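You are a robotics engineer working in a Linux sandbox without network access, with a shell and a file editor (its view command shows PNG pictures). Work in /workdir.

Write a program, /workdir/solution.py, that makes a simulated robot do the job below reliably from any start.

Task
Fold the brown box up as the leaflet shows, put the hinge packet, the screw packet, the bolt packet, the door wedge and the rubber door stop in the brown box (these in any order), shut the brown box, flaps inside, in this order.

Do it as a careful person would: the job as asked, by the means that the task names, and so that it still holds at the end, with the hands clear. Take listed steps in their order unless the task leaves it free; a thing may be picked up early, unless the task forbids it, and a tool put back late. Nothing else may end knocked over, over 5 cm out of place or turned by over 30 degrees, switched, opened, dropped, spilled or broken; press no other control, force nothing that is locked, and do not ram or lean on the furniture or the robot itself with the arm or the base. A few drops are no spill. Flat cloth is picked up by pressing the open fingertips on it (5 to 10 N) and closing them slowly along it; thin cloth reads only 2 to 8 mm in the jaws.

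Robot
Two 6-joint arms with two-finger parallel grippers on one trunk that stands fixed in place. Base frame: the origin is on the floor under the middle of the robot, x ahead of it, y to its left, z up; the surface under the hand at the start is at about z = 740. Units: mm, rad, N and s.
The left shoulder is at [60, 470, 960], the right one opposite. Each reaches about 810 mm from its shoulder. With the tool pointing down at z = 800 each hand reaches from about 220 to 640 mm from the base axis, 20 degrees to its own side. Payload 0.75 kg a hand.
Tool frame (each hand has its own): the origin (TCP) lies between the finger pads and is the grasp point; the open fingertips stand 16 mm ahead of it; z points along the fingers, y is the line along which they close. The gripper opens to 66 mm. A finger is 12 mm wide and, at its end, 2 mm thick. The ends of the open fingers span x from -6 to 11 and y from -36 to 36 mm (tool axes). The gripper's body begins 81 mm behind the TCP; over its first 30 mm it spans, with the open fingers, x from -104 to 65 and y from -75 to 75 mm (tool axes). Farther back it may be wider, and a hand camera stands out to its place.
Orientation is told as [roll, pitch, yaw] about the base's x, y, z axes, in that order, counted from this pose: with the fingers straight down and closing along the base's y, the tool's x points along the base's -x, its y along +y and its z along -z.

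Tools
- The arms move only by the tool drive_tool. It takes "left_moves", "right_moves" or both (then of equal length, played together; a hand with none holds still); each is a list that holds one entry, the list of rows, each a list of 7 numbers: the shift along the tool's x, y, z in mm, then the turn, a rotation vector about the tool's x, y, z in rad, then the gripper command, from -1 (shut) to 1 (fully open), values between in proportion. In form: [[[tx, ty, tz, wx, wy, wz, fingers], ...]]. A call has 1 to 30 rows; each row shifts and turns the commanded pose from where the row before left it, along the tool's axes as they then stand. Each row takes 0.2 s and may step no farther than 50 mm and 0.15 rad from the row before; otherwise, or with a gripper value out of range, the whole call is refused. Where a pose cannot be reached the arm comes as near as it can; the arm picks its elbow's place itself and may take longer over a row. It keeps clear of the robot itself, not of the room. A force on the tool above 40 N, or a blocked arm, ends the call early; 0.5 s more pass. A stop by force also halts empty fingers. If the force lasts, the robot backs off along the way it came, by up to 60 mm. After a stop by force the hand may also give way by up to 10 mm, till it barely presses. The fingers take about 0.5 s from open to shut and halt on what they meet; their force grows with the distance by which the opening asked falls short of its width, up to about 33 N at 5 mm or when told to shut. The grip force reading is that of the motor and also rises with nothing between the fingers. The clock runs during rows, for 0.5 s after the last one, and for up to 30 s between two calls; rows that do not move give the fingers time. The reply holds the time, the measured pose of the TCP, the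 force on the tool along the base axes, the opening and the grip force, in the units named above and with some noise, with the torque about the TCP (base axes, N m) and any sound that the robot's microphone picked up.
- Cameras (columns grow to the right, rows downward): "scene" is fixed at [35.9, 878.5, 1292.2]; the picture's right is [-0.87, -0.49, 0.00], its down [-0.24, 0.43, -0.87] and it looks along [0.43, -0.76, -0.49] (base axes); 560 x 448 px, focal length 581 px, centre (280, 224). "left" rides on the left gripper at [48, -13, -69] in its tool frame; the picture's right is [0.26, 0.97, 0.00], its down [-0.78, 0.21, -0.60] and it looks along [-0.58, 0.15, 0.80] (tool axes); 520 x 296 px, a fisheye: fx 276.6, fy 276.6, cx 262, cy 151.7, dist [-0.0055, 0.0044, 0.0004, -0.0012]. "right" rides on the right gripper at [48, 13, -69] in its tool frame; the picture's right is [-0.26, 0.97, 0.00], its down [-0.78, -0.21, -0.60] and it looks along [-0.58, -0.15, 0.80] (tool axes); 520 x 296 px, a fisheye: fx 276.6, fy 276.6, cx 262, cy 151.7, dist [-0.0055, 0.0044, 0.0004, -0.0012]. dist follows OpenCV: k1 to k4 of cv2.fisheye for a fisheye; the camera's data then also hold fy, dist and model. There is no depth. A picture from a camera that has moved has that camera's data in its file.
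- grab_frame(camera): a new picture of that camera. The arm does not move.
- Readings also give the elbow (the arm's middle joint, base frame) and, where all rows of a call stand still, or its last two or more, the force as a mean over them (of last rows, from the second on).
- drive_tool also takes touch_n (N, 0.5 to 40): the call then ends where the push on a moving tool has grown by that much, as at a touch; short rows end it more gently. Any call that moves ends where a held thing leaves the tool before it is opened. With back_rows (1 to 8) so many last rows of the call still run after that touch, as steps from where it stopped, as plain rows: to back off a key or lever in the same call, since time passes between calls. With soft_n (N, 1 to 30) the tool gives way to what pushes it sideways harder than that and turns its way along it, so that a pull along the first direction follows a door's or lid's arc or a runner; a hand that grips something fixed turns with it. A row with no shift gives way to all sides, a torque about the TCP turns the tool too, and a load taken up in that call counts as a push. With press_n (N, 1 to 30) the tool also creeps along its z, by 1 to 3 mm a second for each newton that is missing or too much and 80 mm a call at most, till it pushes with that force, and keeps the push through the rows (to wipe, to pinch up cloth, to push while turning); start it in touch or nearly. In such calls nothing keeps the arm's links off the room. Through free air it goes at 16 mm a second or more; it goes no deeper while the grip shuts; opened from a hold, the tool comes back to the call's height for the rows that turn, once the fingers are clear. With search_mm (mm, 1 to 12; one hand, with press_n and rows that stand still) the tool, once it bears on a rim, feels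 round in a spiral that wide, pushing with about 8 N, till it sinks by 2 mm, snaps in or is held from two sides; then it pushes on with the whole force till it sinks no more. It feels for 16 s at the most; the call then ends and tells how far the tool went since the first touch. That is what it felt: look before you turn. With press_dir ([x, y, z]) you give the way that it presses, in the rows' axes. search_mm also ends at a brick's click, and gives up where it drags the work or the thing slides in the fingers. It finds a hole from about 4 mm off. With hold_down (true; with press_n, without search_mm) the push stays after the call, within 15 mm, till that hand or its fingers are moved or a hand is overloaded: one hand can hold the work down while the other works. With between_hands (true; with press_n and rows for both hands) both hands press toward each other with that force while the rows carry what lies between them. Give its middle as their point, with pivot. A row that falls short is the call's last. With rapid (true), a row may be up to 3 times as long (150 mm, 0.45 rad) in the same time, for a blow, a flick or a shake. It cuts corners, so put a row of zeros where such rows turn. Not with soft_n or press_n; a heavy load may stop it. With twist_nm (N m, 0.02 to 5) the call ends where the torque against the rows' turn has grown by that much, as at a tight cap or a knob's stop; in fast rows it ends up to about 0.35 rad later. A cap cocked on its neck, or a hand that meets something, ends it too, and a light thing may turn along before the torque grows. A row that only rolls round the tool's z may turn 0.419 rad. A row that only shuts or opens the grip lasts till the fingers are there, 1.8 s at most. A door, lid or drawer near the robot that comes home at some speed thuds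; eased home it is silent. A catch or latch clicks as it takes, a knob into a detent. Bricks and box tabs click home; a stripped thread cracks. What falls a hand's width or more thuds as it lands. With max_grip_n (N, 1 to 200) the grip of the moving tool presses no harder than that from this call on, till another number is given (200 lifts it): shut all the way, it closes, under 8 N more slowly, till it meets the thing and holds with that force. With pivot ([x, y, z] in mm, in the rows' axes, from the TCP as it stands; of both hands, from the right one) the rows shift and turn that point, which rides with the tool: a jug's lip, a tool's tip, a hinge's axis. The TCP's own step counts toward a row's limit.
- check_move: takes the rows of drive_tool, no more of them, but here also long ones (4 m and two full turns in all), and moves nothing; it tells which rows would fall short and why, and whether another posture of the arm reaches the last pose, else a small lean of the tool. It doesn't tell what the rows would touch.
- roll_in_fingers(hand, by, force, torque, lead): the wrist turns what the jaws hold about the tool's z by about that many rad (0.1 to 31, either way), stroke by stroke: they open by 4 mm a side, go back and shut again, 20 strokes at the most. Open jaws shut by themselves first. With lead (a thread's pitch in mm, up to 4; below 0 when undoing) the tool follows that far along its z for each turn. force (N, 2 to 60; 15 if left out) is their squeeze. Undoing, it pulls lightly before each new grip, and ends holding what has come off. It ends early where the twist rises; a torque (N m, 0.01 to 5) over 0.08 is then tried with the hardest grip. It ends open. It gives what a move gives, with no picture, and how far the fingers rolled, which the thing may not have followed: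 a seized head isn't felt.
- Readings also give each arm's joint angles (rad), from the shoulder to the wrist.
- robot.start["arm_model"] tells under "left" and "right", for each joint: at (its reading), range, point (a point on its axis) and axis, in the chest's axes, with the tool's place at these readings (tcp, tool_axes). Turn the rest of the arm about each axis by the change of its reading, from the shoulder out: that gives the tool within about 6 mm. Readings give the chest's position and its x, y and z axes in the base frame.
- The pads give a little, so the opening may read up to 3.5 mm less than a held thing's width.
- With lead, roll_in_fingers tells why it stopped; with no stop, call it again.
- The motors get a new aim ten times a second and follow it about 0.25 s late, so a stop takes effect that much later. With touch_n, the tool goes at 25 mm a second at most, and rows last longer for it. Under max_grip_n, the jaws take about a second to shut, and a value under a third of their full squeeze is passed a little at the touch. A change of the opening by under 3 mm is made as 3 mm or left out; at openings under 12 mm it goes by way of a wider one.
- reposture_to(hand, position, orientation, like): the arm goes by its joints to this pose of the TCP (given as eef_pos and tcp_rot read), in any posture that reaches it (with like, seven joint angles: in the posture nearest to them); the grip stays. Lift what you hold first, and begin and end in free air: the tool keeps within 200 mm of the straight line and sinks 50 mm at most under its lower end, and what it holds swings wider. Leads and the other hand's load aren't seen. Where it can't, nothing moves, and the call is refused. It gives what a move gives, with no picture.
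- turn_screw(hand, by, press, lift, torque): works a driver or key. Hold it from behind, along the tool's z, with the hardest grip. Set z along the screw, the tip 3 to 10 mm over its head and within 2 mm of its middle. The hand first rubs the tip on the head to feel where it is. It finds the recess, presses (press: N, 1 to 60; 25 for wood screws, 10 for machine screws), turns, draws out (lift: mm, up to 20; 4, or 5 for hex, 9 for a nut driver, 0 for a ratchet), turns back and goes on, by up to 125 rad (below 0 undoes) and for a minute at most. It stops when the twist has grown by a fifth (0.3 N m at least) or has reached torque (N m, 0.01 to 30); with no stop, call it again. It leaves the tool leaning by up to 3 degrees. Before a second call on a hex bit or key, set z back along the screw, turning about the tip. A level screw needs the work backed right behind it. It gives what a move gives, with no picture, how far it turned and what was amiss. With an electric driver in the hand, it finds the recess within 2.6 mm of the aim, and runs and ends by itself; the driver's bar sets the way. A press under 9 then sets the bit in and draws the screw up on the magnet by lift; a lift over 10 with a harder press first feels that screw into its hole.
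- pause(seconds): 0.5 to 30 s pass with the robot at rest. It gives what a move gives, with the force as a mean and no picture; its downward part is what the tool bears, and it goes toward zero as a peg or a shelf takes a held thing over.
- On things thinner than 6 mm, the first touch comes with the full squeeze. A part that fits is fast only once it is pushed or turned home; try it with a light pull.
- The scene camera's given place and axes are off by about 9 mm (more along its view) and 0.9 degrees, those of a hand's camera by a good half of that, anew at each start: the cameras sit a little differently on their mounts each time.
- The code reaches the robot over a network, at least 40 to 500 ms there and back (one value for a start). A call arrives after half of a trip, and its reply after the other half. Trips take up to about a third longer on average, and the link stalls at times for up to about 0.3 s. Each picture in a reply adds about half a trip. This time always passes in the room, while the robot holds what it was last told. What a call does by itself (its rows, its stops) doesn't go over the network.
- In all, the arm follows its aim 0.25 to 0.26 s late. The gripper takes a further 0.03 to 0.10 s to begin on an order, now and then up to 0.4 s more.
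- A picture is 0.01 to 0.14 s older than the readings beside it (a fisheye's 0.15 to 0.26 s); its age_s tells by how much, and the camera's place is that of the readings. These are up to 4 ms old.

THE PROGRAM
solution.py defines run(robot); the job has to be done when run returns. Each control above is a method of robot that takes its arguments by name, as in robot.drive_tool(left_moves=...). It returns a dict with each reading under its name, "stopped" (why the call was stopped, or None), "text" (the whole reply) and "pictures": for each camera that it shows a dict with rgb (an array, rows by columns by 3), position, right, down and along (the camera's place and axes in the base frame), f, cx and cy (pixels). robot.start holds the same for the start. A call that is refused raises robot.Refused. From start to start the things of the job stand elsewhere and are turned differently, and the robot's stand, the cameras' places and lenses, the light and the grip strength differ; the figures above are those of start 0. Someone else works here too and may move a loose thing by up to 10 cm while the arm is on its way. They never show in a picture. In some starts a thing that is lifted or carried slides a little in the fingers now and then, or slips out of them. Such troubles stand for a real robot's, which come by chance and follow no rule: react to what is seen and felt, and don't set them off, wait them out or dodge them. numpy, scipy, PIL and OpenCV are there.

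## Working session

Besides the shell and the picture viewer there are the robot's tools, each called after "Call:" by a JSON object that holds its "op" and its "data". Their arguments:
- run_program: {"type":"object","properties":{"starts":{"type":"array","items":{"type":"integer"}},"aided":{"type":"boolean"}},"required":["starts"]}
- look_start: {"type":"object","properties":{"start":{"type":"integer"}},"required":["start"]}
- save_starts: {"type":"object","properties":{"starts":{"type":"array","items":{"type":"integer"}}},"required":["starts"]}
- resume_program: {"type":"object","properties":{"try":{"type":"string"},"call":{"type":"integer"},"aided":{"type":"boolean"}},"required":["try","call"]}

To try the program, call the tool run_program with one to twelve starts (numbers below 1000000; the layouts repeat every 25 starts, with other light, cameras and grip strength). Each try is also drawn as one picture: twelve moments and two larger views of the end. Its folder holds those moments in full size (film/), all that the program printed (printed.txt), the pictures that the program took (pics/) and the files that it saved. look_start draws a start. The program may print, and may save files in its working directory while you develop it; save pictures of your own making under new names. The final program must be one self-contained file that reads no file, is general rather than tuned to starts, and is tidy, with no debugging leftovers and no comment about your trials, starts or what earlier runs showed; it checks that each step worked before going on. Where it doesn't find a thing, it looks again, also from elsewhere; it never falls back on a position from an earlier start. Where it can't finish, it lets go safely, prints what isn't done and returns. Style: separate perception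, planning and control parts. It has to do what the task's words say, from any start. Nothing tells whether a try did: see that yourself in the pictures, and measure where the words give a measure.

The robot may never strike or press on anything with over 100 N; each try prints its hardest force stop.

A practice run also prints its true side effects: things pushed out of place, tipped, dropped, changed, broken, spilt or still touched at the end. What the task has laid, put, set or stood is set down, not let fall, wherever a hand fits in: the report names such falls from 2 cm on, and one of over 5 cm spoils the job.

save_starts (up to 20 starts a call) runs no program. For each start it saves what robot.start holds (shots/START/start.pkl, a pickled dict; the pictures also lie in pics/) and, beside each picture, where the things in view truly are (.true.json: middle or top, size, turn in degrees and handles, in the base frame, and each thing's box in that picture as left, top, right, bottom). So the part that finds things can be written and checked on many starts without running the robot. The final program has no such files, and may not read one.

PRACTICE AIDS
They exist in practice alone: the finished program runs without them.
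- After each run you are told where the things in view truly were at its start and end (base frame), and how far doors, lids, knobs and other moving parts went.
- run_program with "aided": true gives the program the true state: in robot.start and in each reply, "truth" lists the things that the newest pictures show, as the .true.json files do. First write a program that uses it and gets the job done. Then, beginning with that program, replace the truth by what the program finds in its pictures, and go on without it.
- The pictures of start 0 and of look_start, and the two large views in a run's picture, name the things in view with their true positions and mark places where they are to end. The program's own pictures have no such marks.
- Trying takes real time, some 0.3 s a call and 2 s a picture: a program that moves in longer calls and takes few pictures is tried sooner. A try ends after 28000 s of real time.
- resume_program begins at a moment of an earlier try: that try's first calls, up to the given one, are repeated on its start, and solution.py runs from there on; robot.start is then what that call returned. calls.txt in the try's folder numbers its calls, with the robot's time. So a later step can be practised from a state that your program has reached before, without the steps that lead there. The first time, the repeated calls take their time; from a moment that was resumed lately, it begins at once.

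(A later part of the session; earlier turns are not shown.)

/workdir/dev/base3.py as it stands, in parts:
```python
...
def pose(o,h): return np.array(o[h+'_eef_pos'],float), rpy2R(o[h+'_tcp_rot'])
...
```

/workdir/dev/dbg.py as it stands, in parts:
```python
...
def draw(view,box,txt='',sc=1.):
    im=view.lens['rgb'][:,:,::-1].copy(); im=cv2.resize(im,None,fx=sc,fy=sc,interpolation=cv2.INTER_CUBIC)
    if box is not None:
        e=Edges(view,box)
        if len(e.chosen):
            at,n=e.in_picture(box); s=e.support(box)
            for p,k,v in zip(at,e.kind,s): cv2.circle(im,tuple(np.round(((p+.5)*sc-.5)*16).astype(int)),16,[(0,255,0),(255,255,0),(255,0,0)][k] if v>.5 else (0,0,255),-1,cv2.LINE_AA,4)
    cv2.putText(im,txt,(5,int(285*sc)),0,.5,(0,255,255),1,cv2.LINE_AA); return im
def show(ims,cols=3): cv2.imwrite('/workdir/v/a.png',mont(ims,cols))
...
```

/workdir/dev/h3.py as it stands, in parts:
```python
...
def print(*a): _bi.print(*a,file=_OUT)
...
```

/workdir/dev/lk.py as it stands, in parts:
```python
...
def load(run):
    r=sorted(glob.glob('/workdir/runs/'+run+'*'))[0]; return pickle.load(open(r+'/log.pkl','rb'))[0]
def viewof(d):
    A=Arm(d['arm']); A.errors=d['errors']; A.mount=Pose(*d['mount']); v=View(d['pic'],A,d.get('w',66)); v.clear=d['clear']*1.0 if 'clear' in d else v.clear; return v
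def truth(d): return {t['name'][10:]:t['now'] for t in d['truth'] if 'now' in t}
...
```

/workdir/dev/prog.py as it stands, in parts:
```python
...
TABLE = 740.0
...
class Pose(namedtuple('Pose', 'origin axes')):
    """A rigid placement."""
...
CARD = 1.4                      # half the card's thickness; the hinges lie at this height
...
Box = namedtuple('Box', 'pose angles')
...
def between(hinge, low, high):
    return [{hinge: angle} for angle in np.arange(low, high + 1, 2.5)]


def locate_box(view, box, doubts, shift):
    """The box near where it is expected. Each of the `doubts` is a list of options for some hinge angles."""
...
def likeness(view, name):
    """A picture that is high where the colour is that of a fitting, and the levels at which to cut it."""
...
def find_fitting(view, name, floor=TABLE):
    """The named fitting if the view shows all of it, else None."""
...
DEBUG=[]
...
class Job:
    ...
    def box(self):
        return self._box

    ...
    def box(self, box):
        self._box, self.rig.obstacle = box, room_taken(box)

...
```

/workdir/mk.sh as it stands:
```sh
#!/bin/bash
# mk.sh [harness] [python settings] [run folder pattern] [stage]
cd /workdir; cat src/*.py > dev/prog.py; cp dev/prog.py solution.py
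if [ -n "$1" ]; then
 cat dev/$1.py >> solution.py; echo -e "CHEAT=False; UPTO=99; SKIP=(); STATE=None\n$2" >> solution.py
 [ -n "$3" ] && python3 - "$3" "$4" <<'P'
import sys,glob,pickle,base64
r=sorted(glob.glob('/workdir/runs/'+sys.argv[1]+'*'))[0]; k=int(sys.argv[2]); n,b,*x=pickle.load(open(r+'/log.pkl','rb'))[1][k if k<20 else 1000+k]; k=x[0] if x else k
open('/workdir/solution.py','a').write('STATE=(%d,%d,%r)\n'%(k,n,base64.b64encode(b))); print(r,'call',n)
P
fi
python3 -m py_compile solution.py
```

View /workdir/runs/077_start52/film.png

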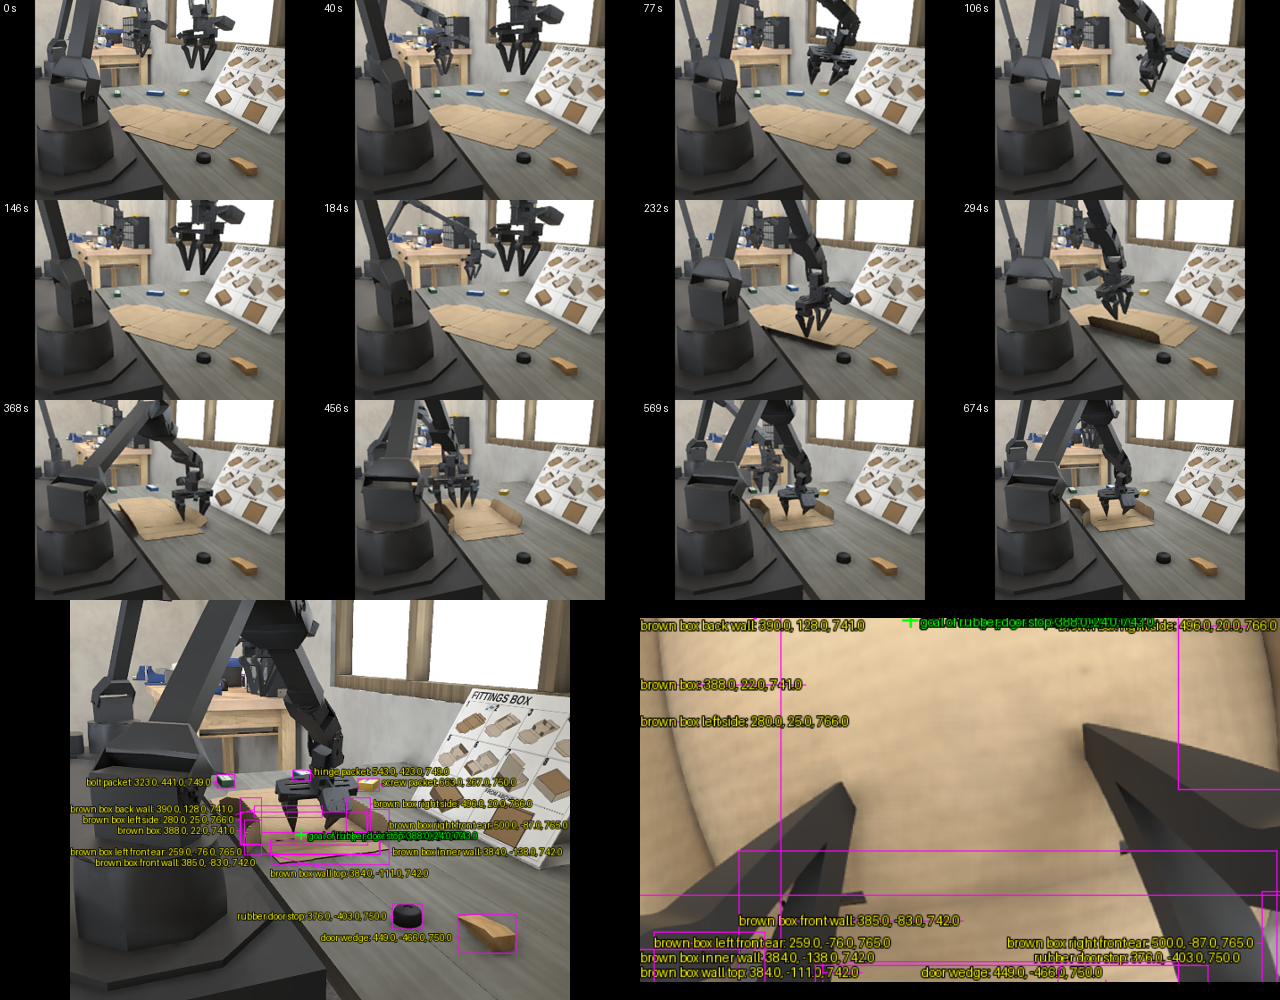

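```bash
cd /workdir; sed -n 60,405p src/d_vision.py; cat dev/lk.py; cat dev/dbg.py; ls dev
```

```text
            points = self.camera.inward(tool.outward(part))
            points = points[points[:, 2] > 0]
            if len(points) > 2:
                cv2.fillConvexPoly(self.clear, cv2.convexHull(np.int32(self.project(points))), 0)

    def project(self, points):
        """Pixels of points given in the camera's frame."""
        radius = np.hypot(points[..., 0], points[..., 1]) + 1e-9
        angle = np.arctan2(radius, points[..., 2])
        bent = angle * np.polyval([*self.lens['dist'][::-1], 1], angle ** 2)
        return points[..., :2] * (self.lens['f'] * bent / radius)[..., None] + (self.lens['cx'], self.lens['cy'])

    def pixels(self, points):
        return self.project(self.camera.inward(points))

    def on_plane(self, pixels, height):
        """Where the rays of these pixels meet a level plane."""
        flat = (np.asarray(pixels, float) - (self.lens['cx'], self.lens['cy'])) / self.lens['f']
        bent = np.linalg.norm(flat, axis=-1, keepdims=True) + 1e-9
        angle = bent / np.polyval([*self.lens['dist'][::-1], 1], bent ** 2)
        rays = np.concatenate([flat / bent * np.sin(angle), np.cos(angle)], -1) @ self.camera.axes.T
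        return self.camera.origin + rays * (height - self.camera.origin[2]) / np.minimum(rays[..., 2:], -1e-3)


class Edges:
    """The edges of the box that a view should show: outlines, edges between two faces, and creases."""

    OUTLINE, BETWEEN, CREASE = range(3)

    def __init__(self, view, box, panels=NAMES, in_picture=True):
        self.view, shape = view, Shape(box.angles)
        eye = box.pose.inward(view.camera.origin)
        chosen = np.flatnonzero(np.isin(EDGE_PANEL, [NAMES.index(name) for name in panels]))
        if in_picture:
            chosen = chosen[sample(view.clear, view.pixels(box.pose.outward(shape.edge_points(chosen)))) > 0.5]
        points, own = shape.edge_points(chosen), EDGE_PANEL[chosen]
        depth = np.linalg.norm(points - eye, axis=1)
        across = np.cross(shape.edge_tangents(chosen), points - eye)
        across *= (depth / view.lens['f'] / (np.linalg.norm(across, axis=1) + 1e-9))[:, None]
        far_a, near_a, near_b, far_b = (shape.trace(eye, points + across * px) for px in (-3, -0.4, 0.4, 3))
        seen = (np.minimum(near_a[1], near_b[1]) > depth - 3) & ((near_a[0] == own) | (near_b[0] == own))
        card = np.array([hit[0] >= 0 for hit in (far_a, near_a, near_b, far_b)])
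        outline = (card[0] == card[1]) & (card[2] == card[3]) & (card[1] != card[2])

        def unlike(a, b):
            with np.errstate(invalid='ignore'):
                return (np.sum(a[2] * b[2], 1) < 0.9) | ((a[0] != b[0]) & (np.abs(a[1] - b[1]) > 8))

        between = card.all(0) & unlike(near_a, near_b) & unlike(far_a, far_b)
        crease = card.all(0) & EDGE_CREASE[chosen] & ~unlike(far_a, far_b) & (far_a[2][:, 2] > 0.95) \
            & (EDGE_POINT[chosen, 2] > 0)
        keep = seen & (outline | between | crease)
        self.chosen = chosen[keep]
        self.kind = np.select([outline, between], [self.OUTLINE, self.BETWEEN], self.CREASE)[keep]
        self.points = points[keep]
        self.across = (across * np.where(card[1], 1, -1)[:, None])[keep]        # one pixel long, off the card
        self.scale = view.lens['f'] / depth[keep]                               # pixels per mm

    def in_picture(self, box):
        """Pixels of the edge points and the unit normals there."""
        points = Shape(box.angles).edge_points(self.chosen)
        at, beside, ahead = (self.view.pixels(box.pose.outward(points + shift)) for shift in
                             (0, self.across, Shape(box.angles).edge_tangents(self.chosen)))
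        normals = (ahead - at)[:, ::-1] * (1, -1)
        normals *= (np.sign(np.sum(normals * (beside - at), 1)) / (np.linalg.norm(normals, axis=1) + 1e-9))[:, None]
        return at, normals

    def strength(self, at, normals, offsets):
        """How much each place along each normal looks like its kind of edge; 1 is a clear edge."""
        view, result = self.view, np.zeros((len(at), len(offsets)))
        for kind in np.unique(self.kind):
            mine = self.kind == kind

            def read(image, shift):
                return sample(image, at[mine, None] + normals[mine, None] * (offsets + shift)[..., None])

            if kind == self.OUTLINE:
                by_colour = (read(view.warmth, -1) - read(view.warmth, 1)) / 0.12 \
                    * ramp(read(view.chroma, -2) - read(view.chroma, 2), 0.04, 0.12)
                by_glare = (read(view.light, -1) - read(view.light, 1)) / 0.3 \
                    * ramp(read(view.rgb[..., 1], -2), 205, 225) * ramp(read(view.chroma, -2), 0.08, 0.12)
                value = np.maximum(by_colour, by_glare) * ramp(read(view.brightness, 3), 0.2, 0.3)
            elif kind == self.BETWEEN:
                value = np.abs(read(view.light, -1) - read(view.light, 1)) / 0.12 \
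                    * ramp(np.minimum(read(view.chroma, -2.5), read(view.chroma, 2.5)), 0.12, 0.2)
            else:
                mm = self.scale[mine, None]
                value = (np.minimum(read(view.light, -4 * mm), read(view.light, 4 * mm))
                         - (read(view.light, -mm) + read(view.light, mm)) / 2) / 0.04
            result[mine] = value * (read(view.clear, 0) > 0.5)
        return result

    def match(self, box, window):
        """The best edge near each point: its pixel, the normal and a weight."""
        at, normals = self.in_picture(box)
        offsets = np.linspace(-window, window, 2 * int(min(window * 4, 24)) + 1)
        strength = self.strength(at, normals, offsets)
        best = (np.maximum(strength, 0) * (1 - 0.3 * (offsets / window) ** 2)).argmax(1)
        weight = ramp(strength[np.arange(len(at)), best], 0.3, 0.9) * (np.abs(offsets[best]) < window)
        weight *= vec(1, 0.5, 0.4 * (window < 5))[self.kind]
        return at + normals * offsets[best, None], normals, weight

    def unhidden(self, box):
        """Which points have nothing dark, such as the other hand, before or behind them."""
        at, normals = self.in_picture(box)
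        return np.minimum(*(sample(self.view.brightness, at + normals * px) for px in (-3, 3))) > 0.27

    def support(self, box, window=1.5):
        """For each point, how clearly the picture has an edge there (0 to 1)."""
        at, normals = self.in_picture(box)
        return ramp(self.strength(at, normals, np.linspace(-window, window, 5)).max(1), 0.3, 0.9)


Fit = namedtuple('Fit', 'box covariance support count')


def refine(view, box, hinges=(), spread=(20, 20, 2, 0.005, 0.005, 0.1), windows=(8, 5, 3, 2), panels=NAMES):
    """Fit the box's pose and some hinge angles to the edges near the given guess.

    `spread` is how far the pose may be off (shifts and turns in the box's own axes), `hinges` how far their angles.
    """
    hinges = dict(hinges)
    spread = np.r_[spread, list(hinges.values())]
    x = np.zeros(len(spread))

    def moved(x):
        return Box(box.pose.nudged(x[:6]), {**box.angles, **{h: box.angles.get(h, 0) + d for h, d in zip(hinges, x[6:])}})

    information = np.diag(spread ** -2.0)
    for window in windows:
        edges = Edges(view, moved(x), panels)
        if len(edges.chosen) < 12:
            return Fit(box, np.diag(spread ** 2), 0.0, 0)
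        found, normals, weight = edges.match(moved(x), window)

        def misses(x):
            trial = moved(x)
            return np.sum((view.pixels(trial.pose.outward(Shape(trial.angles).edge_points(edges.chosen))) - found) * normals, 1)

        miss = misses(x)
        steps = np.r_[[0.05] * 3, [2e-4] * 3, [0.05] * len(hinges)]
        slope = np.column_stack([(misses(x + step) - miss) / step.sum() for step in np.diag(steps)])
        change = np.zeros(len(x))
        for tolerance in np.geomspace(window, max(0.5, window / 6), 6):
            trust = weight / (1 + ((miss + slope @ change) / tolerance) ** 2) / max(1.0, window / 3) ** 2
            information = slope.T @ (slope * trust[:, None]) + np.diag(spread ** -2.0)
            change = -np.linalg.solve(information, slope.T @ (trust * miss) + x / spread ** 2)
        x += change
    support = edges.support(moved(x))[(edges.kind == Edges.OUTLINE) & edges.unhidden(moved(x))]
    return Fit(moved(x), np.linalg.inv(information), support.sum() / max(1, len(support)), support.sum())


def search(view, box, shift, yaws, step, panels=NAMES, best=1):
    """Guesses from sliding and turning the box over the table till its outline lies on the card's."""
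    edges = Edges(view, box, panels, in_picture=shift < 30)
    outline = np.flatnonzero(edges.kind == Edges.OUTLINE)
    outline = outline[::max(1, len(outline) // 110)]
    margin = (edges.across * edges.scale[:, None])[outline] * step * 0.7
    probes = np.stack([edges.points[outline] - margin, edges.points[outline] + margin])
    grid = np.arange(-(shift // step), shift // step + 1) * step
    shifts = np.array([(x, y, 0) for x in grid for y in grid])
    guesses = []
    for yaw in yaws:
        axes = turn(UP, yaw) @ box.pose.axes
        pixels = view.pixels((probes @ axes.T + box.pose.origin)[None] + shifts[:, None, None])
        column, row = np.moveaxis(np.clip(pixels.round().astype(int), 0, np.array(view.grey.shape[::-1]) - 1), -1, 0)
        chroma, clear = view.chroma[row, column], view.clear[row, column].min(1)
        scores = np.sum((ramp(chroma[:, 0] - chroma[:, 1], 0.03, 0.12) - 0.35) * clear, 1)
        guesses.append((scores.max(), Box(Pose(box.pose.origin + shifts[scores.argmax()], axes), box.angles)))
    return [guess for _, guess in sorted(guesses, key=lambda pair: -pair[0])[:best]]


def find_flat_blank(view):
    """The flat blank anywhere before the robot, seen from an arm that is not calibrated yet."""
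    middle = vec(0, 70, 0)
    fits = []
    for heading in range(0, 360, 20):
        axes = turn(UP, heading)
        start = Box(Pose(vec(410, 0, TABLE) - axes @ middle, axes), {})
        for guess in search(view, start, 220, (-7, 0, 7), 14):
            fits.append(refine(view, guess, spread=(30, 30, 15, 0.06, 0.06, 0.2), windows=(24, 16, 10)))
    fits = sorted(fits, key=lambda fit: -fit.count)[:4]
    fits = [refine(view, fit.box, spread=(30, 30, 15, 0.06, 0.06, 0.2), windows=(10, 6, 4, 2)) for fit in fits]
    return max(fits, key=lambda fit: fit.count * fit.support)


def likeliest(view, box, options):
    """The box with those hinge angles, out of some options, for which the picture shows most of the panels' edges."""
    def score(angles):
        trial = Box(box.pose, {**box.angles, **angles})
        edges = Edges(view, trial, family(angles))
        if not len(edges.chosen):
            return 0
        worth = vec(1, 0.6, 0)[edges.kind] * edges.unhidden(trial)
        surprise = max(min(40, abs(angle - box.angles.get(hinge, 0))) for hinge, angle in angles.items())
        return np.sum((edges.support(trial) - 0.45) * worth) - (surprise / 25) ** 2

    return Box(box.pose, {**box.angles, **max(options, key=score)})


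def between(hinge, low, high):
    return [{hinge: angle} for angle in np.arange(low, high + 1, 2.5)]


def locate_box(view, box, doubts, shift):
    """The box near where it is expected. Each of the `doubts` is a list of options for some hinge angles."""
    unsure = {hinge for options in doubts for hinge in options[0]}
    box = Box(Pose.on_table(*box.pose.origin[:2], box.pose.yaw), box.angles)
    steady = [name for name in NAMES if name not in family(unsure)]
    step = 2 + shift / 12
    yaws = np.arange(-(shift // step // 2), shift // step // 2 + 1) * step * 0.6
    fits = [refine(view, guess, windows=(2 * step + 2, 6, 4, 2), panels=steady)
            for guess in search(view, box, shift, yaws, step, steady, best=2)]
    box = max(fits, key=lambda fit: fit.count * fit.support).box
    for options in doubts:
        box = likeliest(view, box, options)
    hinges = {name: 5.0 if name in unsure else 1.5 for name in NAMES if name in unsure or box.angles.get(name)}
    return refine(view, box, hinges, windows=(4, 3, 2))


LOOSE = (30, 30, 15, 0.06, 0.06, 0.2)


def track_flat_blank(view, pose, shift):
    """The flat blank near where it is expected, with all six degrees of freedom left to the picture."""
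    guesses = search(view, Box(pose, {}), shift, np.linspace(-shift / 6, shift / 6, 5), shift / 7, best=2)
    fits = [refine(view, guess, spread=LOOSE, windows=(shift / 3 + 4, 10, 6, 4, 2, 2)) for guess in guesses]
    return max(fits, key=lambda fit: fit.count * fit.support)


class Calibration:
    """Finds the arms' misreadings from many views of the blank while it lies still."""

    SPREAD = np.r_[[0.035] * 6, 0.003, 0.005, 0.015, 0.015, [4.0] * 3, [0.008] * 3]
    PLAY = np.diag(np.r_[[0.7] * 3, [0.002] * 3] ** 2)

    def __init__(self, arms):
        self.arms, self.sightings, self.fingertips, self.blank = arms, [], [], None

    def add(self, view, fit):
        seen = view.camera.inverse().then(fit.box.pose)
        whitening = np.linalg.inv(np.linalg.cholesky(fit.covariance * 4 + self.PLAY))
        self.sightings.append((view, seen, whitening))
        self.blank = self.blank or Pose.on_table(*fit.box.pose.origin[:2], fit.box.pose.yaw)
        self.solve()

    def add_fingertips(self, arm):
        """The fingertips' corners, as they stand out dark against what the views have had behind them."""
        views = [view for view, _, _ in self.sightings if view.arm is arm]
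        background = np.percentile([view.brightness for view in views], 80, axis=0)
        for y, way in ((-34.0, (1, -1)), (32.6, (-0.3, -1))):
            corner = vec(8.2, y * arm.side, 16)
            left, top = views[0].tool_pixels(corner).astype(int) - 24
            window = background[top:top + 49, left:left + 49]
            dark = np.argwhere(window < np.percentile(window, [2, 75]).mean())[:, ::-1]
            found = dark[np.argmax(dark @ (way[0] * arm.side, way[1]))]
            if found.min() > 0 and found.max() < 48:
                self.fingertips.append((views[0], corner, found + (left, top)))
        self.solve()

    def misses(self):
        rows = []
        for view, seen, whitening in self.sightings:
            off = view.arm.true_camera(view.joints).then(seen).inverse().then(self.blank)
            rows.append(whitening @ np.r_[off.origin, cv2.Rodrigues(off.axes)[0].ravel()])
        return np.array(rows)

    def solve(self):
        def residuals(x):
            self.blank = Pose.on_table(*x[:3])
            for arm, errors in zip(self.arms, x[3:].reshape(-1, 16)):
                arm.errors = errors * self.SPREAD
            tips = [(view.tool_pixels(corner) - pixel) / 1.2 for view, corner, pixel in self.fingertips]
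            return np.concatenate([self.misses().ravel(), x[3:], *tips])

        start = np.concatenate([self.blank.origin[:2], [self.blank.yaw], *(arm.errors / self.SPREAD for arm in self.arms)])
        residuals(least_squares(residuals, start, loss='soft_l1', f_scale=2, max_nfev=8).x)


def likeness(view, name):
    """A picture that is high where the colour is that of a fitting, and the levels at which to cut it."""
    red, green, blue = np.moveaxis(np.log(view.rgb + 12), -1, 0)
    yellow = np.minimum(red, green) - blue - 2 * np.maximum(red - green, 0)
    darkness = np.percentile(green[view.clear > 0], 70) - green
    return {'hinge packet': (blue - red, (0.05, 0.2, 0.35)),
            'bolt packet': (green - np.maximum(red, blue), (0.06, 0.11, 0.17)),
            'screw packet': (yellow, (0.2, 0.35, 0.5)),
            'door wedge': ((red - blue) * (yellow < 0.3), np.arange(0.34, 0.95, 0.06)),
            'rubber door stop': (darkness * (view.chroma < 0.2), np.arange(0.3, 1.4, 0.13))}[name]


def fit_outline(view, outline, corners, floor):
    """The pose on a level floor in which a convex thing has this outline, and the misfit in pixels."""
    ways = np.array([(cos(a), sin(a)) for a in range(0, 360, 10)])
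    wanted = (outline @ ways.T).max(0)
    origin = view.on_plane((outline.min(0) + outline.max(0)) / 2, floor + corners[:, 2].max() / 2)
    origin[2], yaw = floor, 0.0
    for span, step in ((180, 10), (180, 6), (5, 0.5)):
        yaws = yaw + np.arange(-span, span, step)
        turned = np.array([corners @ turn(UP, each).T for each in yaws])
        reach, along_x, along_y = ((view.pixels(turned + origin + shift) @ ways.T).max(1) for shift in (0, X, Y))
        slope = np.stack([along_x - reach, along_y - reach, np.ones_like(reach)], -1)
        steps = np.linalg.solve(slope.mT @ slope + np.diag([1e-6, 1e-6, 12]), slope.mT @ (wanted - reach)[..., None])
        misfit = np.sqrt(np.mean((wanted - reach - (slope @ steps)[..., 0]) ** 2, 1))
        best = misfit.argmin()
        origin, yaw = origin + np.r_[np.clip(steps[best, :2, 0], -40, 40), 0], yaws[best]
    return Pose(origin, turn(UP, yaw)), misfit[best]


def find_fitting(view, name, floor=TABLE):
    """The named fitting if the view shows all of it, else None."""
    image, levels = likeness(view, name)
    full_area = np.prod(np.ptp(STANCES[name][0].corners, axis=0)[:2])
    found = []
    for level in levels:
        mask = cv2.morphologyEx((image > level).astype(np.uint8), cv2.MORPH_CLOSE, np.ones((3, 3)))
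        for contour in cv2.findContours(mask, cv2.RETR_LIST, cv2.CHAIN_APPROX_NONE)[0]:
            if len(contour) < 40 or cv2.contourArea(contour, True) > 0:
                continue
            hull = cv2.convexHull(contour)
            outline, area = hull[:, 0].astype(float), cv2.contourArea(hull)
            spot = view.on_plane(outline.mean(0), floor + 10)
            scale = view.lens['f'] / np.linalg.norm(spot - view.camera.origin)
            if scale < 0.5 or not 0.3 < area / scale ** 2 / full_area < 2.2 or sample(view.clear, outline).min() < 0.5 \
                    or cv2.contourArea(contour) < 0.8 * area * (name not in PACKETS) or not on_the_table(spot):
                continue
            if name == 'door wedge' and is_printed(view, outline):
                continue
            for rarity, stance in enumerate(STANCES[name]):
                pose, misfit = fit_outline(view, outline, stance.corners, floor)
                found.append((misfit / (0.7 + 0.6 * scale) * (1.6 if rarity else 1), Fitting(name, stance, pose)))
    misfit, fitting = min(found, key=lambda pair: pair[0], default=(np.inf, None))
    DEBUG.append(misfit)
    return fitting if misfit < 1.2 else None


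def is_printed(view, outline):
    """Whether a brown shape has white paper around it, like the drawings on the leaflet."""
    middle = outline.mean(0)
    around = sample(view.rgb[..., 2], middle + 2 * (outline - middle))
    return np.percentile(around, 65) > 0.95 * np.percentile(sample(view.rgb[..., 0], middle + 0.5 * (outline - middle)), 80)


def on_the_table(point):
    return 150 < point[0] < 800 and abs(point[1]) < 750
DEBUG=[]
# lk.py run:call ... : redo logged looks and draw them
from dbg import *
def load(run):
    r=sorted(glob.glob('/workdir/runs/'+run+'*'))[0]; return pickle.load(open(r+'/log.pkl','rb'))[0]
def viewof(d):
    A=Arm(d['arm']); A.errors=d['errors']; A.mount=Pose(*d['mount']); v=View(d['pic'],A,d.get('w',66)); v.clear=d['clear']*1.0 if 'clear' in d else v.clear; return v
def truth(d): return {t['name'][10:]:t['now'] for t in d['truth'] if 'now' in t}
if __name__=='__main__':
    ims=[]
    for a in sys.argv[1:]:
        run,n=a.split(':'); d=[d for k,m,d in load(run) if k=='l' and m==int(n)][0]; v=viewof(d)
        f=locate_box(v,Box(Pose(*d['box'][0]),d['box'][1]),d['doubts'],d['shift']); T=truth(d)
        ims.append(draw(v,f.box,a+' '+' '.join('%.0f/%.0f'%(f.box.angles[h],T.get(h,-99)) for o in d['doubts'] for h in o[0]),1.2))
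    show(ims,2)
from prog import *
import prog,pickle,glob,sys,time
sys.path.insert(0,'/workdir'); from mont import mont
np.set_printoptions(precision=2,suppress=True,linewidth=200)
def draw(view,box,txt='',sc=1.):
    im=view.lens['rgb'][:,:,::-1].copy(); im=cv2.resize(im,None,fx=sc,fy=sc,interpolation=cv2.INTER_CUBIC)
    if box is not None:
        e=Edges(view,box)
        if len(e.chosen):
            at,n=e.in_picture(box); s=e.support(box)
            for p,k,v in zip(at,e.kind,s): cv2.circle(im,tuple(np.round(((p+.5)*sc-.5)*16).astype(int)),16,[(0,255,0),(255,255,0),(255,0,0)][k] if v>.5 else (0,0,255),-1,cv2.LINE_AA,4)
    cv2.putText(im,txt,(5,int(285*sc)),0,.5,(0,255,255),1,cv2.LINE_AA); return im
def show(ims,cols=3): cv2.imwrite('/workdir/v/a.png',mont(ims,cols))
def truebox(things):
    A=[];B=[];ang={}
    for t in things:
        n=t['name'].replace('brown box ','')
        if t['name']=='brown box': A.append((0,0));B.append(t['centre'][:2]); yaw=t['yaw']
        if n in PANELS and 'now' in t: ang[n]=t['now']
    for t in things:
        n=t['name'].replace('brown box ','')
        if n in ang and 'ear' not in n:
            p=PANELS[n]; ch=[];k=p.parent
            while k!='base': ch.append(k); k=PANELS[k].parent
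            if all(k in ang for k in ch): A.append(Shape(ang).places[p.parent].outward(p.hinge)[:2]); B.append(t['pivot'][:2])
    if not A: return None,ang
    A=np.array(A,float);B=np.array(B,float);a=A-A.mean(0);b=B-B.mean(0)
    th=np.degrees(np.arctan2(np.sum(a[:,0]*b[:,1]-a[:,1]*b[:,0]),np.sum(a*b))) if len(A)>2 else (yaw if 'yaw' in dir() else None)
    if th is None: return None,ang
    return Pose.on_table(*(B.mean(0)-turn(UP,th)[:2,:2]@A.mean(0)),th),ang
a1.py
a2.py
a3.py
a4.py
a5.py
a6.py
a7.py
a8.py
b1.py
b10.py
b2.py
b3.py
b4.py
b5.py
b6.py
b7.py
b8.py
b9.py
base0.py
base1.py
base2.py
base3.py
cal12.pkl
cal16.pkl
cal21.pkl
cal5.pkl
cal7.pkl
dbg.py
e1.py
e10.py
e11.py
e12.py
e13.py
e14.py
e15.py
e16.py
e17.py
e18.py
e19.py
e2.py
e20.py
e21.py
e22.py
e23.py
e24.py
e25.py
e26.py
e27.py
e28.py
e29.py
e3.py
e4.py
e5.py
e6.py
e7.py
e8.py
e9.py
ed.py
exp_solution.py
fits.pkl
h1.py
h2.py
h3.py
hist.py
kin.py
lay.pkl
lay.py
lf.py
lg.py
lj.sh
lk.py
m21.pkl
o0
o1
outl.py
p2.py
prim.py
prog.py
rl.py
st.py
st1.py
t.py
t1.py
t2.py
t3.py
t4.py
t5.py
t6.py
t7.py
tex.png
vis0.py
x1.py
x2.py
x3.py
x4.py
x5.py
x6.py
x7.py
```

```bash
cd /workdir; ./mk.sh; cd dev; cat > t8.py <<'P'
from lk import *
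L=load('077_start62'); F=[(n,d) for k,n,d in L if k=='f' and 484<n<512 and d['name']=='door wedge' and d['floor']<TABLE+5]
print([n for n,d in F]); ims=[]
for n,d in F[:3]+F[-2:-1]:
    v=viewof(d); f=find_fitting(v,'door wedge',TABLE+CARD); print(n,f and f.pose.origin,prog.DEBUG[-1])
    im,lv=likeness(v,'door wedge'); ims+=[draw(v,None,str(n)), cv2.applyColorMap(np.uint8(np.clip((im-0.2)*300,0,255)),cv2.COLORMAP_JET)]
show(ims,2)
P
python3 t8.py; python3 lk.py 077_start52:186 077_start52:200 077_start52:221 077_start52:229; cp ../v/a.png ../v/b.png; python3 t8.py >/dev/null
```

```text
[486, 488, 490, 492, 494, 496, 498, 500, 502, 504, 507, 510]
486 None 2.995277660260865
488 None inf
490 None inf
507 [428.42 -67.05 741.4 ] 0.9248057613741768
```

View /workdir/v/a.png

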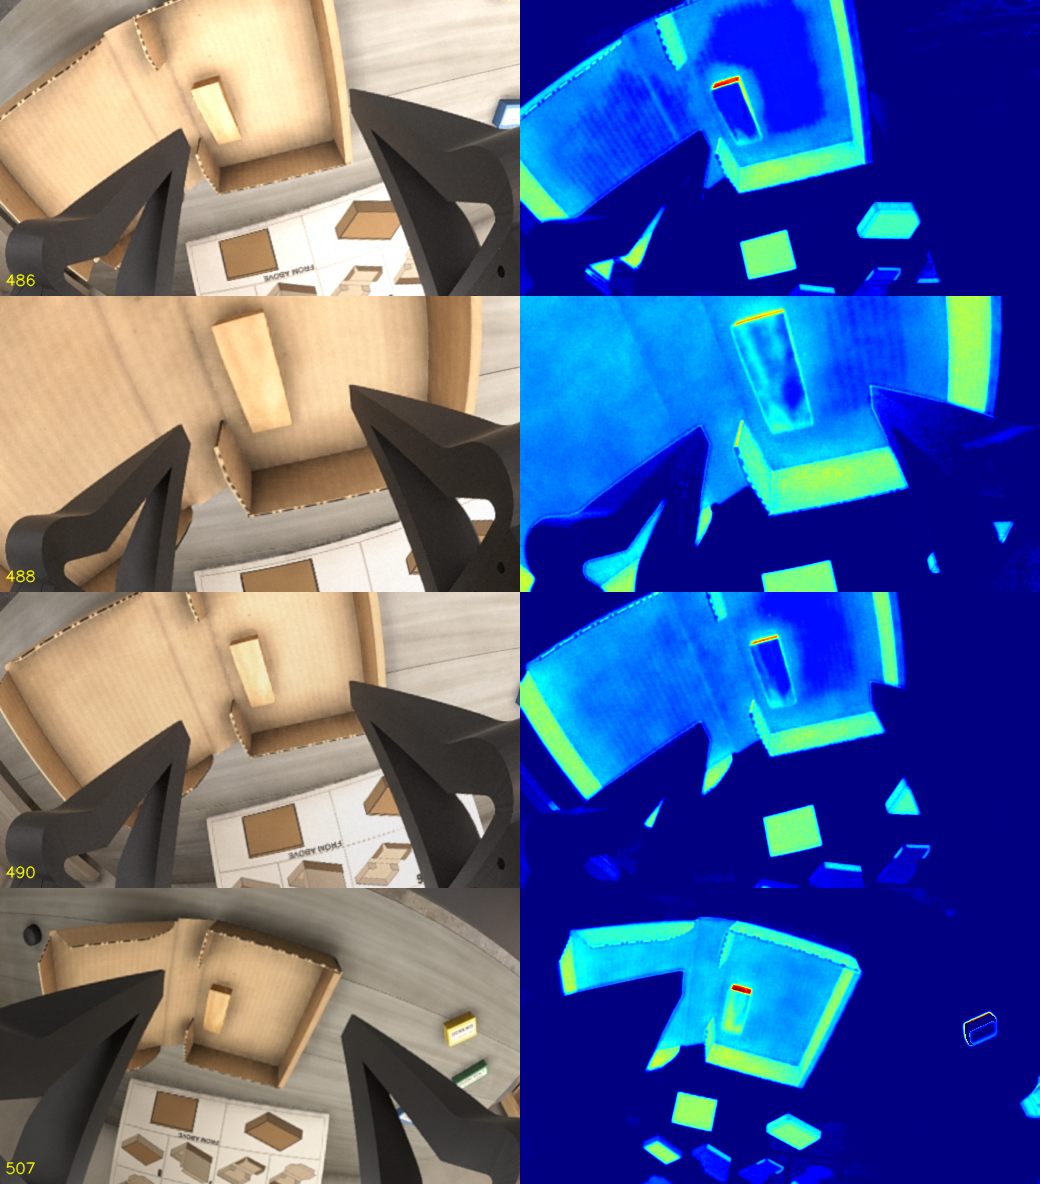

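View /workdir/v/b.png

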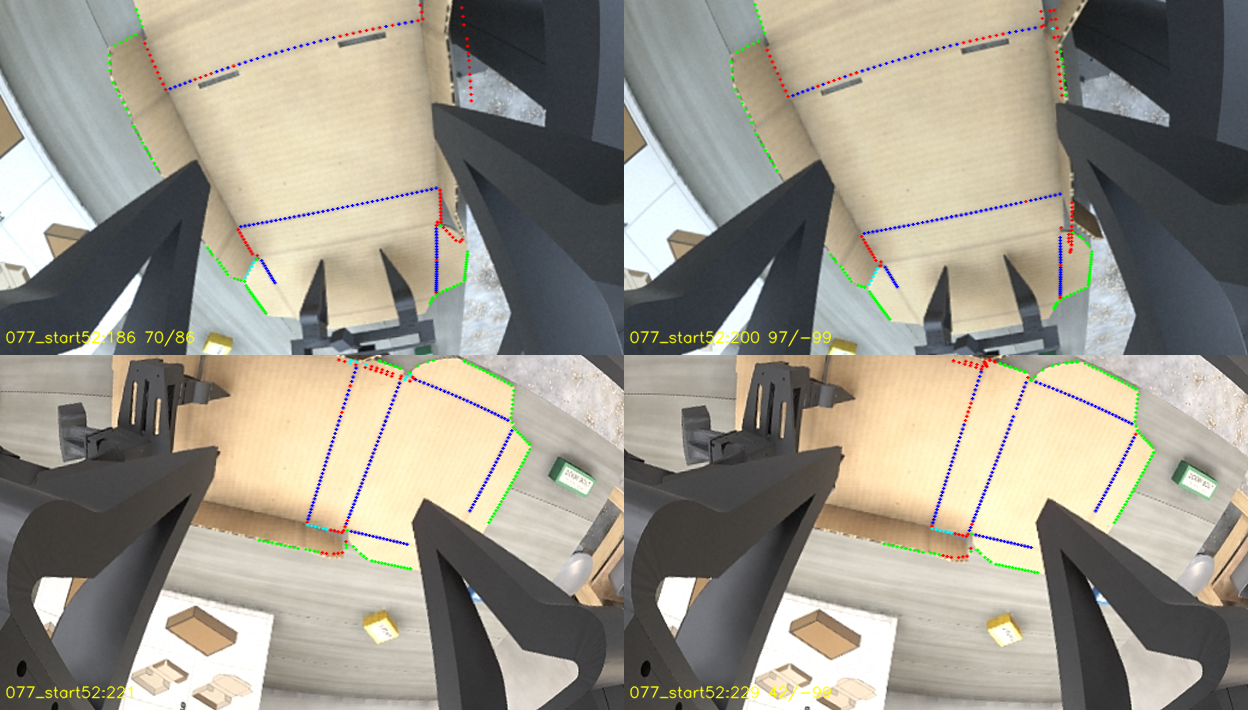

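```bash
cd /workdir/dev; for d in ../runs/07[037]_*; do echo -n "$(basename $d): "; awk '/== 2/{p=1} /== 3/{p=0} p' $d/out.txt | grep -E "\*(ls|rs) (7[0-9]|8[0-9]|9[0-9]|100)/(8[0-9]|9[0-9]|\?)" | sed 's/.* s\([01]\.[0-9]*\)\/[0-9]* //' | paste -sd'|'; done | cut -c1-230; sed -n 1,60p ../src/d_vision.py
```

```text
070_start25: *rs 88/? rfe 0/-15 rbe 0/-15|rfe 0/-15 rbe 0/-15 *ls 85/? lbe 0/-11
070_start26: *rs 90/? rfe 0/-18 rbe 0/-18|rfe 0/-18 rbe 0/-18 *ls 86/? lbe 0/-13
070_start27: *ls 88/? fle 0/-18 lbe 0/-18|*rs 85/? rbe 0/-12 fle 0/-18 lbe 0/-18
070_start28: *rs 90/87 rfe 0/-19 rbe 0/-19|rfe 0/-19 rbe 0/-19 *ls 87/? lbe 0/-14
070_start29: *rs 89/? rfe 0/-15 rbe 0/-15|rfe 0/-15 rbe 0/-15 *ls 85/? lbe 0/-11
070_start30: 
070_start32: *rs 88/? rfe 0/-16 rbe 0/-16|rfe 0/-16 rbe 0/-16 *ls 86/? lbe 0/-13
070_start33: 
070_start41: *rs 89/? rfe 0/-18 rbe 0/-18|rfe 0/-18 rbe 0/-18 *ls 87/? lbe 0/-15
070_start42: *rs 88/? rfe 0/-16 rbe 0/-16|rfe 0/-16 rbe 0/-16 *ls 87/? lbe 0/-13
070_start43: 
070_start49: *rs 89/? rfe 0/-17 rbe 0/-17|rfe 0/-17 rbe 0/-17 *ls 85/? lbe 0/-11
073_start31: *rs 90/? rfe 0/-18 rbe 0/-18|rfe 0/-18 rbe 0/-18 *ls 86/? lbe 0/-12
073_start34: *rs 88/? rfe 0/-14 rbe 0/-14|rfe 0/-14 rbe 0/-14 *ls 86/? lbe 0/-11
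073_start35: *rs 88/? rfe 0/-15 rbe 0/-16|rfe 0/-15 rbe 0/-16 *ls 85/? lbe 0/-12
073_start36: *rs 89/? rfe 0/-17 rbe 0/-18|rfe 0/-17 rbe 0/-18 *ls 85/? lbe 0/-12
073_start37: *rs 89/? rfe 0/-15 rbe 0/-16|rfe 0/-15 rbe 0/-16 *ls 86/? lbe 0/-12
073_start38: *rs 90/? rfe 0/-18 rbe 0/-18|rfe 0/-18 rbe 0/-18 *ls 86/? lbe 0/-14
073_start39: *rs 90/? rfe 0/-17 rbe 0/-18|rfe 0/-17 rbe 0/-18 *ls 87/? lbe 0/-13
073_start40: *rs 89/? rfe 0/-18 rbe 0/-18|rfe 0/-18 rbe 0/-18 *ls 87/? lbe 0/-14|rbe 0/-18 *ls 90/87 lbe 0/-14
073_start44: *rs 91/? rfe 0/-18 rbe 0/-18|rfe 0/-18 rbe 0/-18 *ls 87/? lbe 0/-14
073_start45: *rs 88/? rfe 0/-16 rbe 0/-16|rfe 0/-16 rbe 0/-16 *ls 85/? lbe 0/-10
073_start46: *rs 88/? rfe 0/-16 rbe 0/-17|rfe 0/-16 rbe 0/-17 *ls 86/? lbe 0/-13
073_start47: *rs 88/? rfe 0/-16 rbe 0/-16|rfe 0/-16 rbe 0/-16 *ls 86/? lbe 0/-12
077_start31: *rs 90/? rfe 0/-18 rbe 0/-18|rfe 0/-18 rbe 0/-18 *ls 86/? lbe 0/-13
077_start34: *rs 88/? rfe 0/-15 rbe 0/-15|rfe 0/-15 rbe 0/-15 *ls 86/? lbe 0/-12
077_start47: *rs 89/? rfe 0/-17 rbe 0/-17|rfe 0/-17 rbe 0/-17 *ls 86/? lbe 0/-12
077_start50: *rs 89/? rfe 0/-15 rbe 0/-16|rfe 0/-15 rbe 0/-16 *ls 85/? lbe 0/-13
077_start51: *rs 89/? rfe 0/-16 rbe 0/-16|rfe 0/-16 rbe 0/-16 *ls 86/? lbe 0/-12
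077_start52: *ls 70/86 fle 0/-17 lbe 0/-17|*ls 70/? fle 0/-32 lbe 0/-32|*ls 97/? fle 0/-39 lbe 0/-39|*rs 85/? rbe 0/-12 fle 0/-39 lbe 0/-39
077_start55: *ls 87/? fle 0/-14 lbe 0/-15|*rs 85/? rbe 0/-12 fle 0/-14 lbe 0/-15
077_start58: *rs 89/? rfe 0/-16 rbe 0/-16|rfe 0/-16 rbe 0/-16 *ls 87/? lbe 0/-15
077_start62: *rs 88/? rfe 0/-16 rbe 0/-17|rfe 0/-16 rbe 0/-17 *ls 86/? lbe 0/-12
077_start66: *rs 89/? rfe 0/-18 rbe 0/-18|rfe 0/-18 rbe 0/-18 *ls 86/? lbe 0/-12
077_start68: *rs 90/? rfe 0/-17 rbe 0/-18|rfe 0/-17 rbe 0/-18 *ls 86/? lbe 0/-11|rbe 0/-18 *ls 86/85 lbe 0/-11
077_start74: *rs 90/? rfe 0/-18 rbe 0/-18|rfe 0/-18 rbe 0/-18 *ls 87/? lbe 0/-13

# ======================================================================================
# Perception
# ======================================================================================

def stated_camera(picture):
    u, _, v = np.linalg.svd(np.column_stack([picture[axis] for axis in ('right', 'down', 'along')]))
    return Pose(vec(*picture['position']), u @ v)


def sample(image, pixels):
    return map_coordinates(image, [pixels[..., 1], pixels[..., 0]], order=1, mode='nearest')


def ramp(value, low, high):
    return np.clip((value - low) / (high - low), 0, 1)


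class View:
    """One picture of a hand camera and where it was taken from."""

    def __init__(self, picture, arm, opening=OPEN):
        self.arm, self.lens, self.opening = arm, picture, opening
        self.joints = arm.inverse(stated_camera(picture).then(arm.mount.inverse()))
        self.camera = arm.true_camera(self.joints)
        self.clear = self._beside_fingers(picture['rgb'].shape[:2], opening)
        rgb = picture['rgb'].astype(np.float32)
        red, blue = rgb[..., 0], rgb[..., 2]
        overexposed = ramp(red - max(240, np.percentile(red, 98)), -11, -3)
        red += overexposed * np.maximum(0, np.minimum(1.4 * blue - red, 1.2 * (red - blue)))
        self.rgb = cv2.GaussianBlur(rgb, (0, 0), 0.7)
        self.grey = self.rgb.mean(2)
        warmth = self.rgb[..., 0] - self.rgb[..., 2]
        level = np.median(self.grey[warmth >= np.percentile(warmth, 92)])
        self.brightness = self.grey / level
        self.warmth = warmth / level
        self.chroma = warmth / (self.grey + 0.35 * level)
        self.light = np.log(self.brightness + 0.05)

    def tool_pixels(self, points):
        return self.project(self.arm.mount.nudged(self.arm.errors[10:]).inward(points))

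    def _beside_fingers(self, shape, opening):
        """1 where the picture is not hidden by the hand's own fingers, else 0."""
        back = np.linspace(0, 78, 7)[:, None]
        outline = np.vstack([(vec(8.2, 0, 16) + back * vec(0.255, 0.3, -1))[::-1],
                             vec(-2, 0, 16) + back * vec(-0.18, 0, -1), vec(0, 30, -75)]) + Y * opening / 2
        hidden = np.zeros(shape, np.uint8)
        for sign in (1, -1):
            cv2.fillPoly(hidden, [np.int32(self.tool_pixels(outline * [1, sign, 1]))], 1)
        return np.pad(1.0 - cv2.dilate(hidden, np.ones((13, 13)))[4:-4, 4:-4], 4)

    def hide(self, tool, opening):
        """Leave out what lies behind the other hand, whose tool has this pose."""
        def layer(z, x0, x1, y):
            return [(x, side, z) for x in np.linspace(x0, x1, 4) for side in (y, -y)]

        fingers = layer(16, -8, 13, opening / 2 + 4) + layer(-81, -22, 32, opening / 2 + 34)
        for part in (fingers, layer(-60, -125, 105, 60) + layer(-81, -30, 30, 85) + layer(-230, -60, 60, 50)):
            points = self.camera.inward(tool.outward(part))
```

```bash
cd /workdir/dev; cat > t9.py <<'P'
from lk import *
for r in sorted(glob.glob('/workdir/runs/07[37]_*')):
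    run=r.split('/')[-1]; out=[]; E={}
    for k,n,d in load(run):
        if k=='l' and d['doubts'] and list(d['doubts'][0][0].values())==[70] and n<260:
            name=list(d['doubts'][0][0])[0]; s=name.split()[0]; ears=[s+' front ear',s+' back ear']
            v=viewof(d); b=Box(Pose(*d['box'][0]),{**d['box'][1],**E,**dict.fromkeys(ears,-15)}); T=truth(d)
            f=locate_box(v,b,[between(name,70,100),[dict.fromkeys(ears,a) for a in range(-45,1,5)]],d['shift'])
            E.update({e:f.box.angles[e] for e in ears})
            out.append('%d s%.2f %.0f(%.0f) e%.0f,%.0f/%.0f'%(n,f.support,f.box.angles[name],d['fit'][1][name],*[f.box.angles[e] for e in ears],T.get(ears[1],99)))
    print(run,' | '.join(out))
P
python3 t9.py &
cat > t10.py <<'P'
from lk import *
S=[]
for r in sorted(glob.glob('/workdir/runs/0[67]*')):
    try: L=pickle.load(open(r+'/log.pkl','rb'))[0]
    except: continue
    seen=set()
    for k,n,d in L:
        if k=='f' and d['name']=='door wedge' and d['floor']<TABLE+5 and n<760:
            T={t['name']:t for t in d['truth']}.get('door wedge')
            S.append((r.split('/')[-1],n,{k:v for k,v in d.items() if k!='truth'},T and (T['centre'],T['yaw'])))
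pickle.dump(S,open('wedge.pkl','wb')); print(len(S))
P
python3 t10.py; wait
```

```text
465
073_start31 178 s0.95 88(90) e-19,-20/-18 | 187 s0.94 86(86) e-13,-13/-12
073_start34 153 s0.92 87(88) e-15,-10/-14 | 160 s0.88 86(86) e-12,-12/-11
073_start35 198 s0.96 87(88) e-16,-16/-16 | 205 s0.95 86(85) e-13,-13/-12
073_start36 184 s0.96 89(89) e-17,-18/-18 | 191 s0.97 86(85) e-13,-13/-12
073_start37 166 s0.96 88(89) e-16,-17/-16 | 173 s0.93 86(86) e-13,-13/-12
073_start38 157 s0.95 88(90) e-17,-20/-18 | 165 s0.94 87(86) e-14,-15/-14
073_start39 172 s0.96 88(90) e-19,-19/-18 | 179 s0.95 87(87) e-14,-13/-13
073_start40 176 s0.92 89(89) e-18,-15/-18 | 185 s0.86 87(87) e-14,-15/-14 | 187 s0.97 89(90) e-13,-16/-14
073_start44 159 s0.96 88(91) e-18,-15/-18 | 166 s0.94 87(87) e-14,-14/-14
073_start45 180 s0.94 86(88) e-17,-15/-16 | 189 s0.95 85(85) e-11,-10/-10
073_start46 168 s0.96 87(88) e-16,-18/-17 | 175 s0.95 87(86) e-13,-14/-13
073_start47 190 s0.95 86(88) e-15,-17/-16 | 199 s0.93 86(86) e-13,-13/-12
077_start31 167 s0.95 89(90) e-18,-20/-18 | 174 s0.93 86(86) e-13,-14/-13
077_start34 157 s0.93 87(88) e-16,-15/-15 | 164 s0.88 86(86) e-13,-13/-12
077_start47 181 s0.93 87(89) e-16,-19/-17 | 188 s0.92 86(86) e-12,-12/-12
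077_start50 184 s0.95 86(89) e-17,-17/-16 | 191 s0.95 86(85) e-13,-13/-13
077_start51 162 s0.95 87(89) e-16,-17/-16 | 171 s0.88 86(86) e-12,-13/-12
077_start52 186 s0.96 87(70) e-17,-15/-17 | 193 s0.90 68(70) e-15,-14/-32 | 200 s0.88 75(97) e-15,-11/-39 | 207 s0.90 86(85) e-12,-13/-12
077_start55 158 s0.96 86(87) e-16,-15/-15 | 165 s0.97 85(85) e-12,-12/-12
077_start58 176 s0.94 88(89) e-16,-15/-16 | 184 s0.94 87(87) e-15,-16/-15
077_start62 170 s0.95 86(88) e-16,-17/-17 | 177 s0.94 86(86) e-13,-13/-12
077_start66 154 s0.94 87(89) e-19,-20/-18 | 161 s0.95 87(86) e-12,-12/-12
077_start68 189 s0.88 89(90) e-16,-16/-18 | 197 s0.87 86(86) e-12,-11/-11 | 199 s0.93 87(86) e-10,-10/-11
077_start74 176 s0.94 88(90) e-19,-20/-18 | 183 s0.94 87(87) e-13,-14/-13
```

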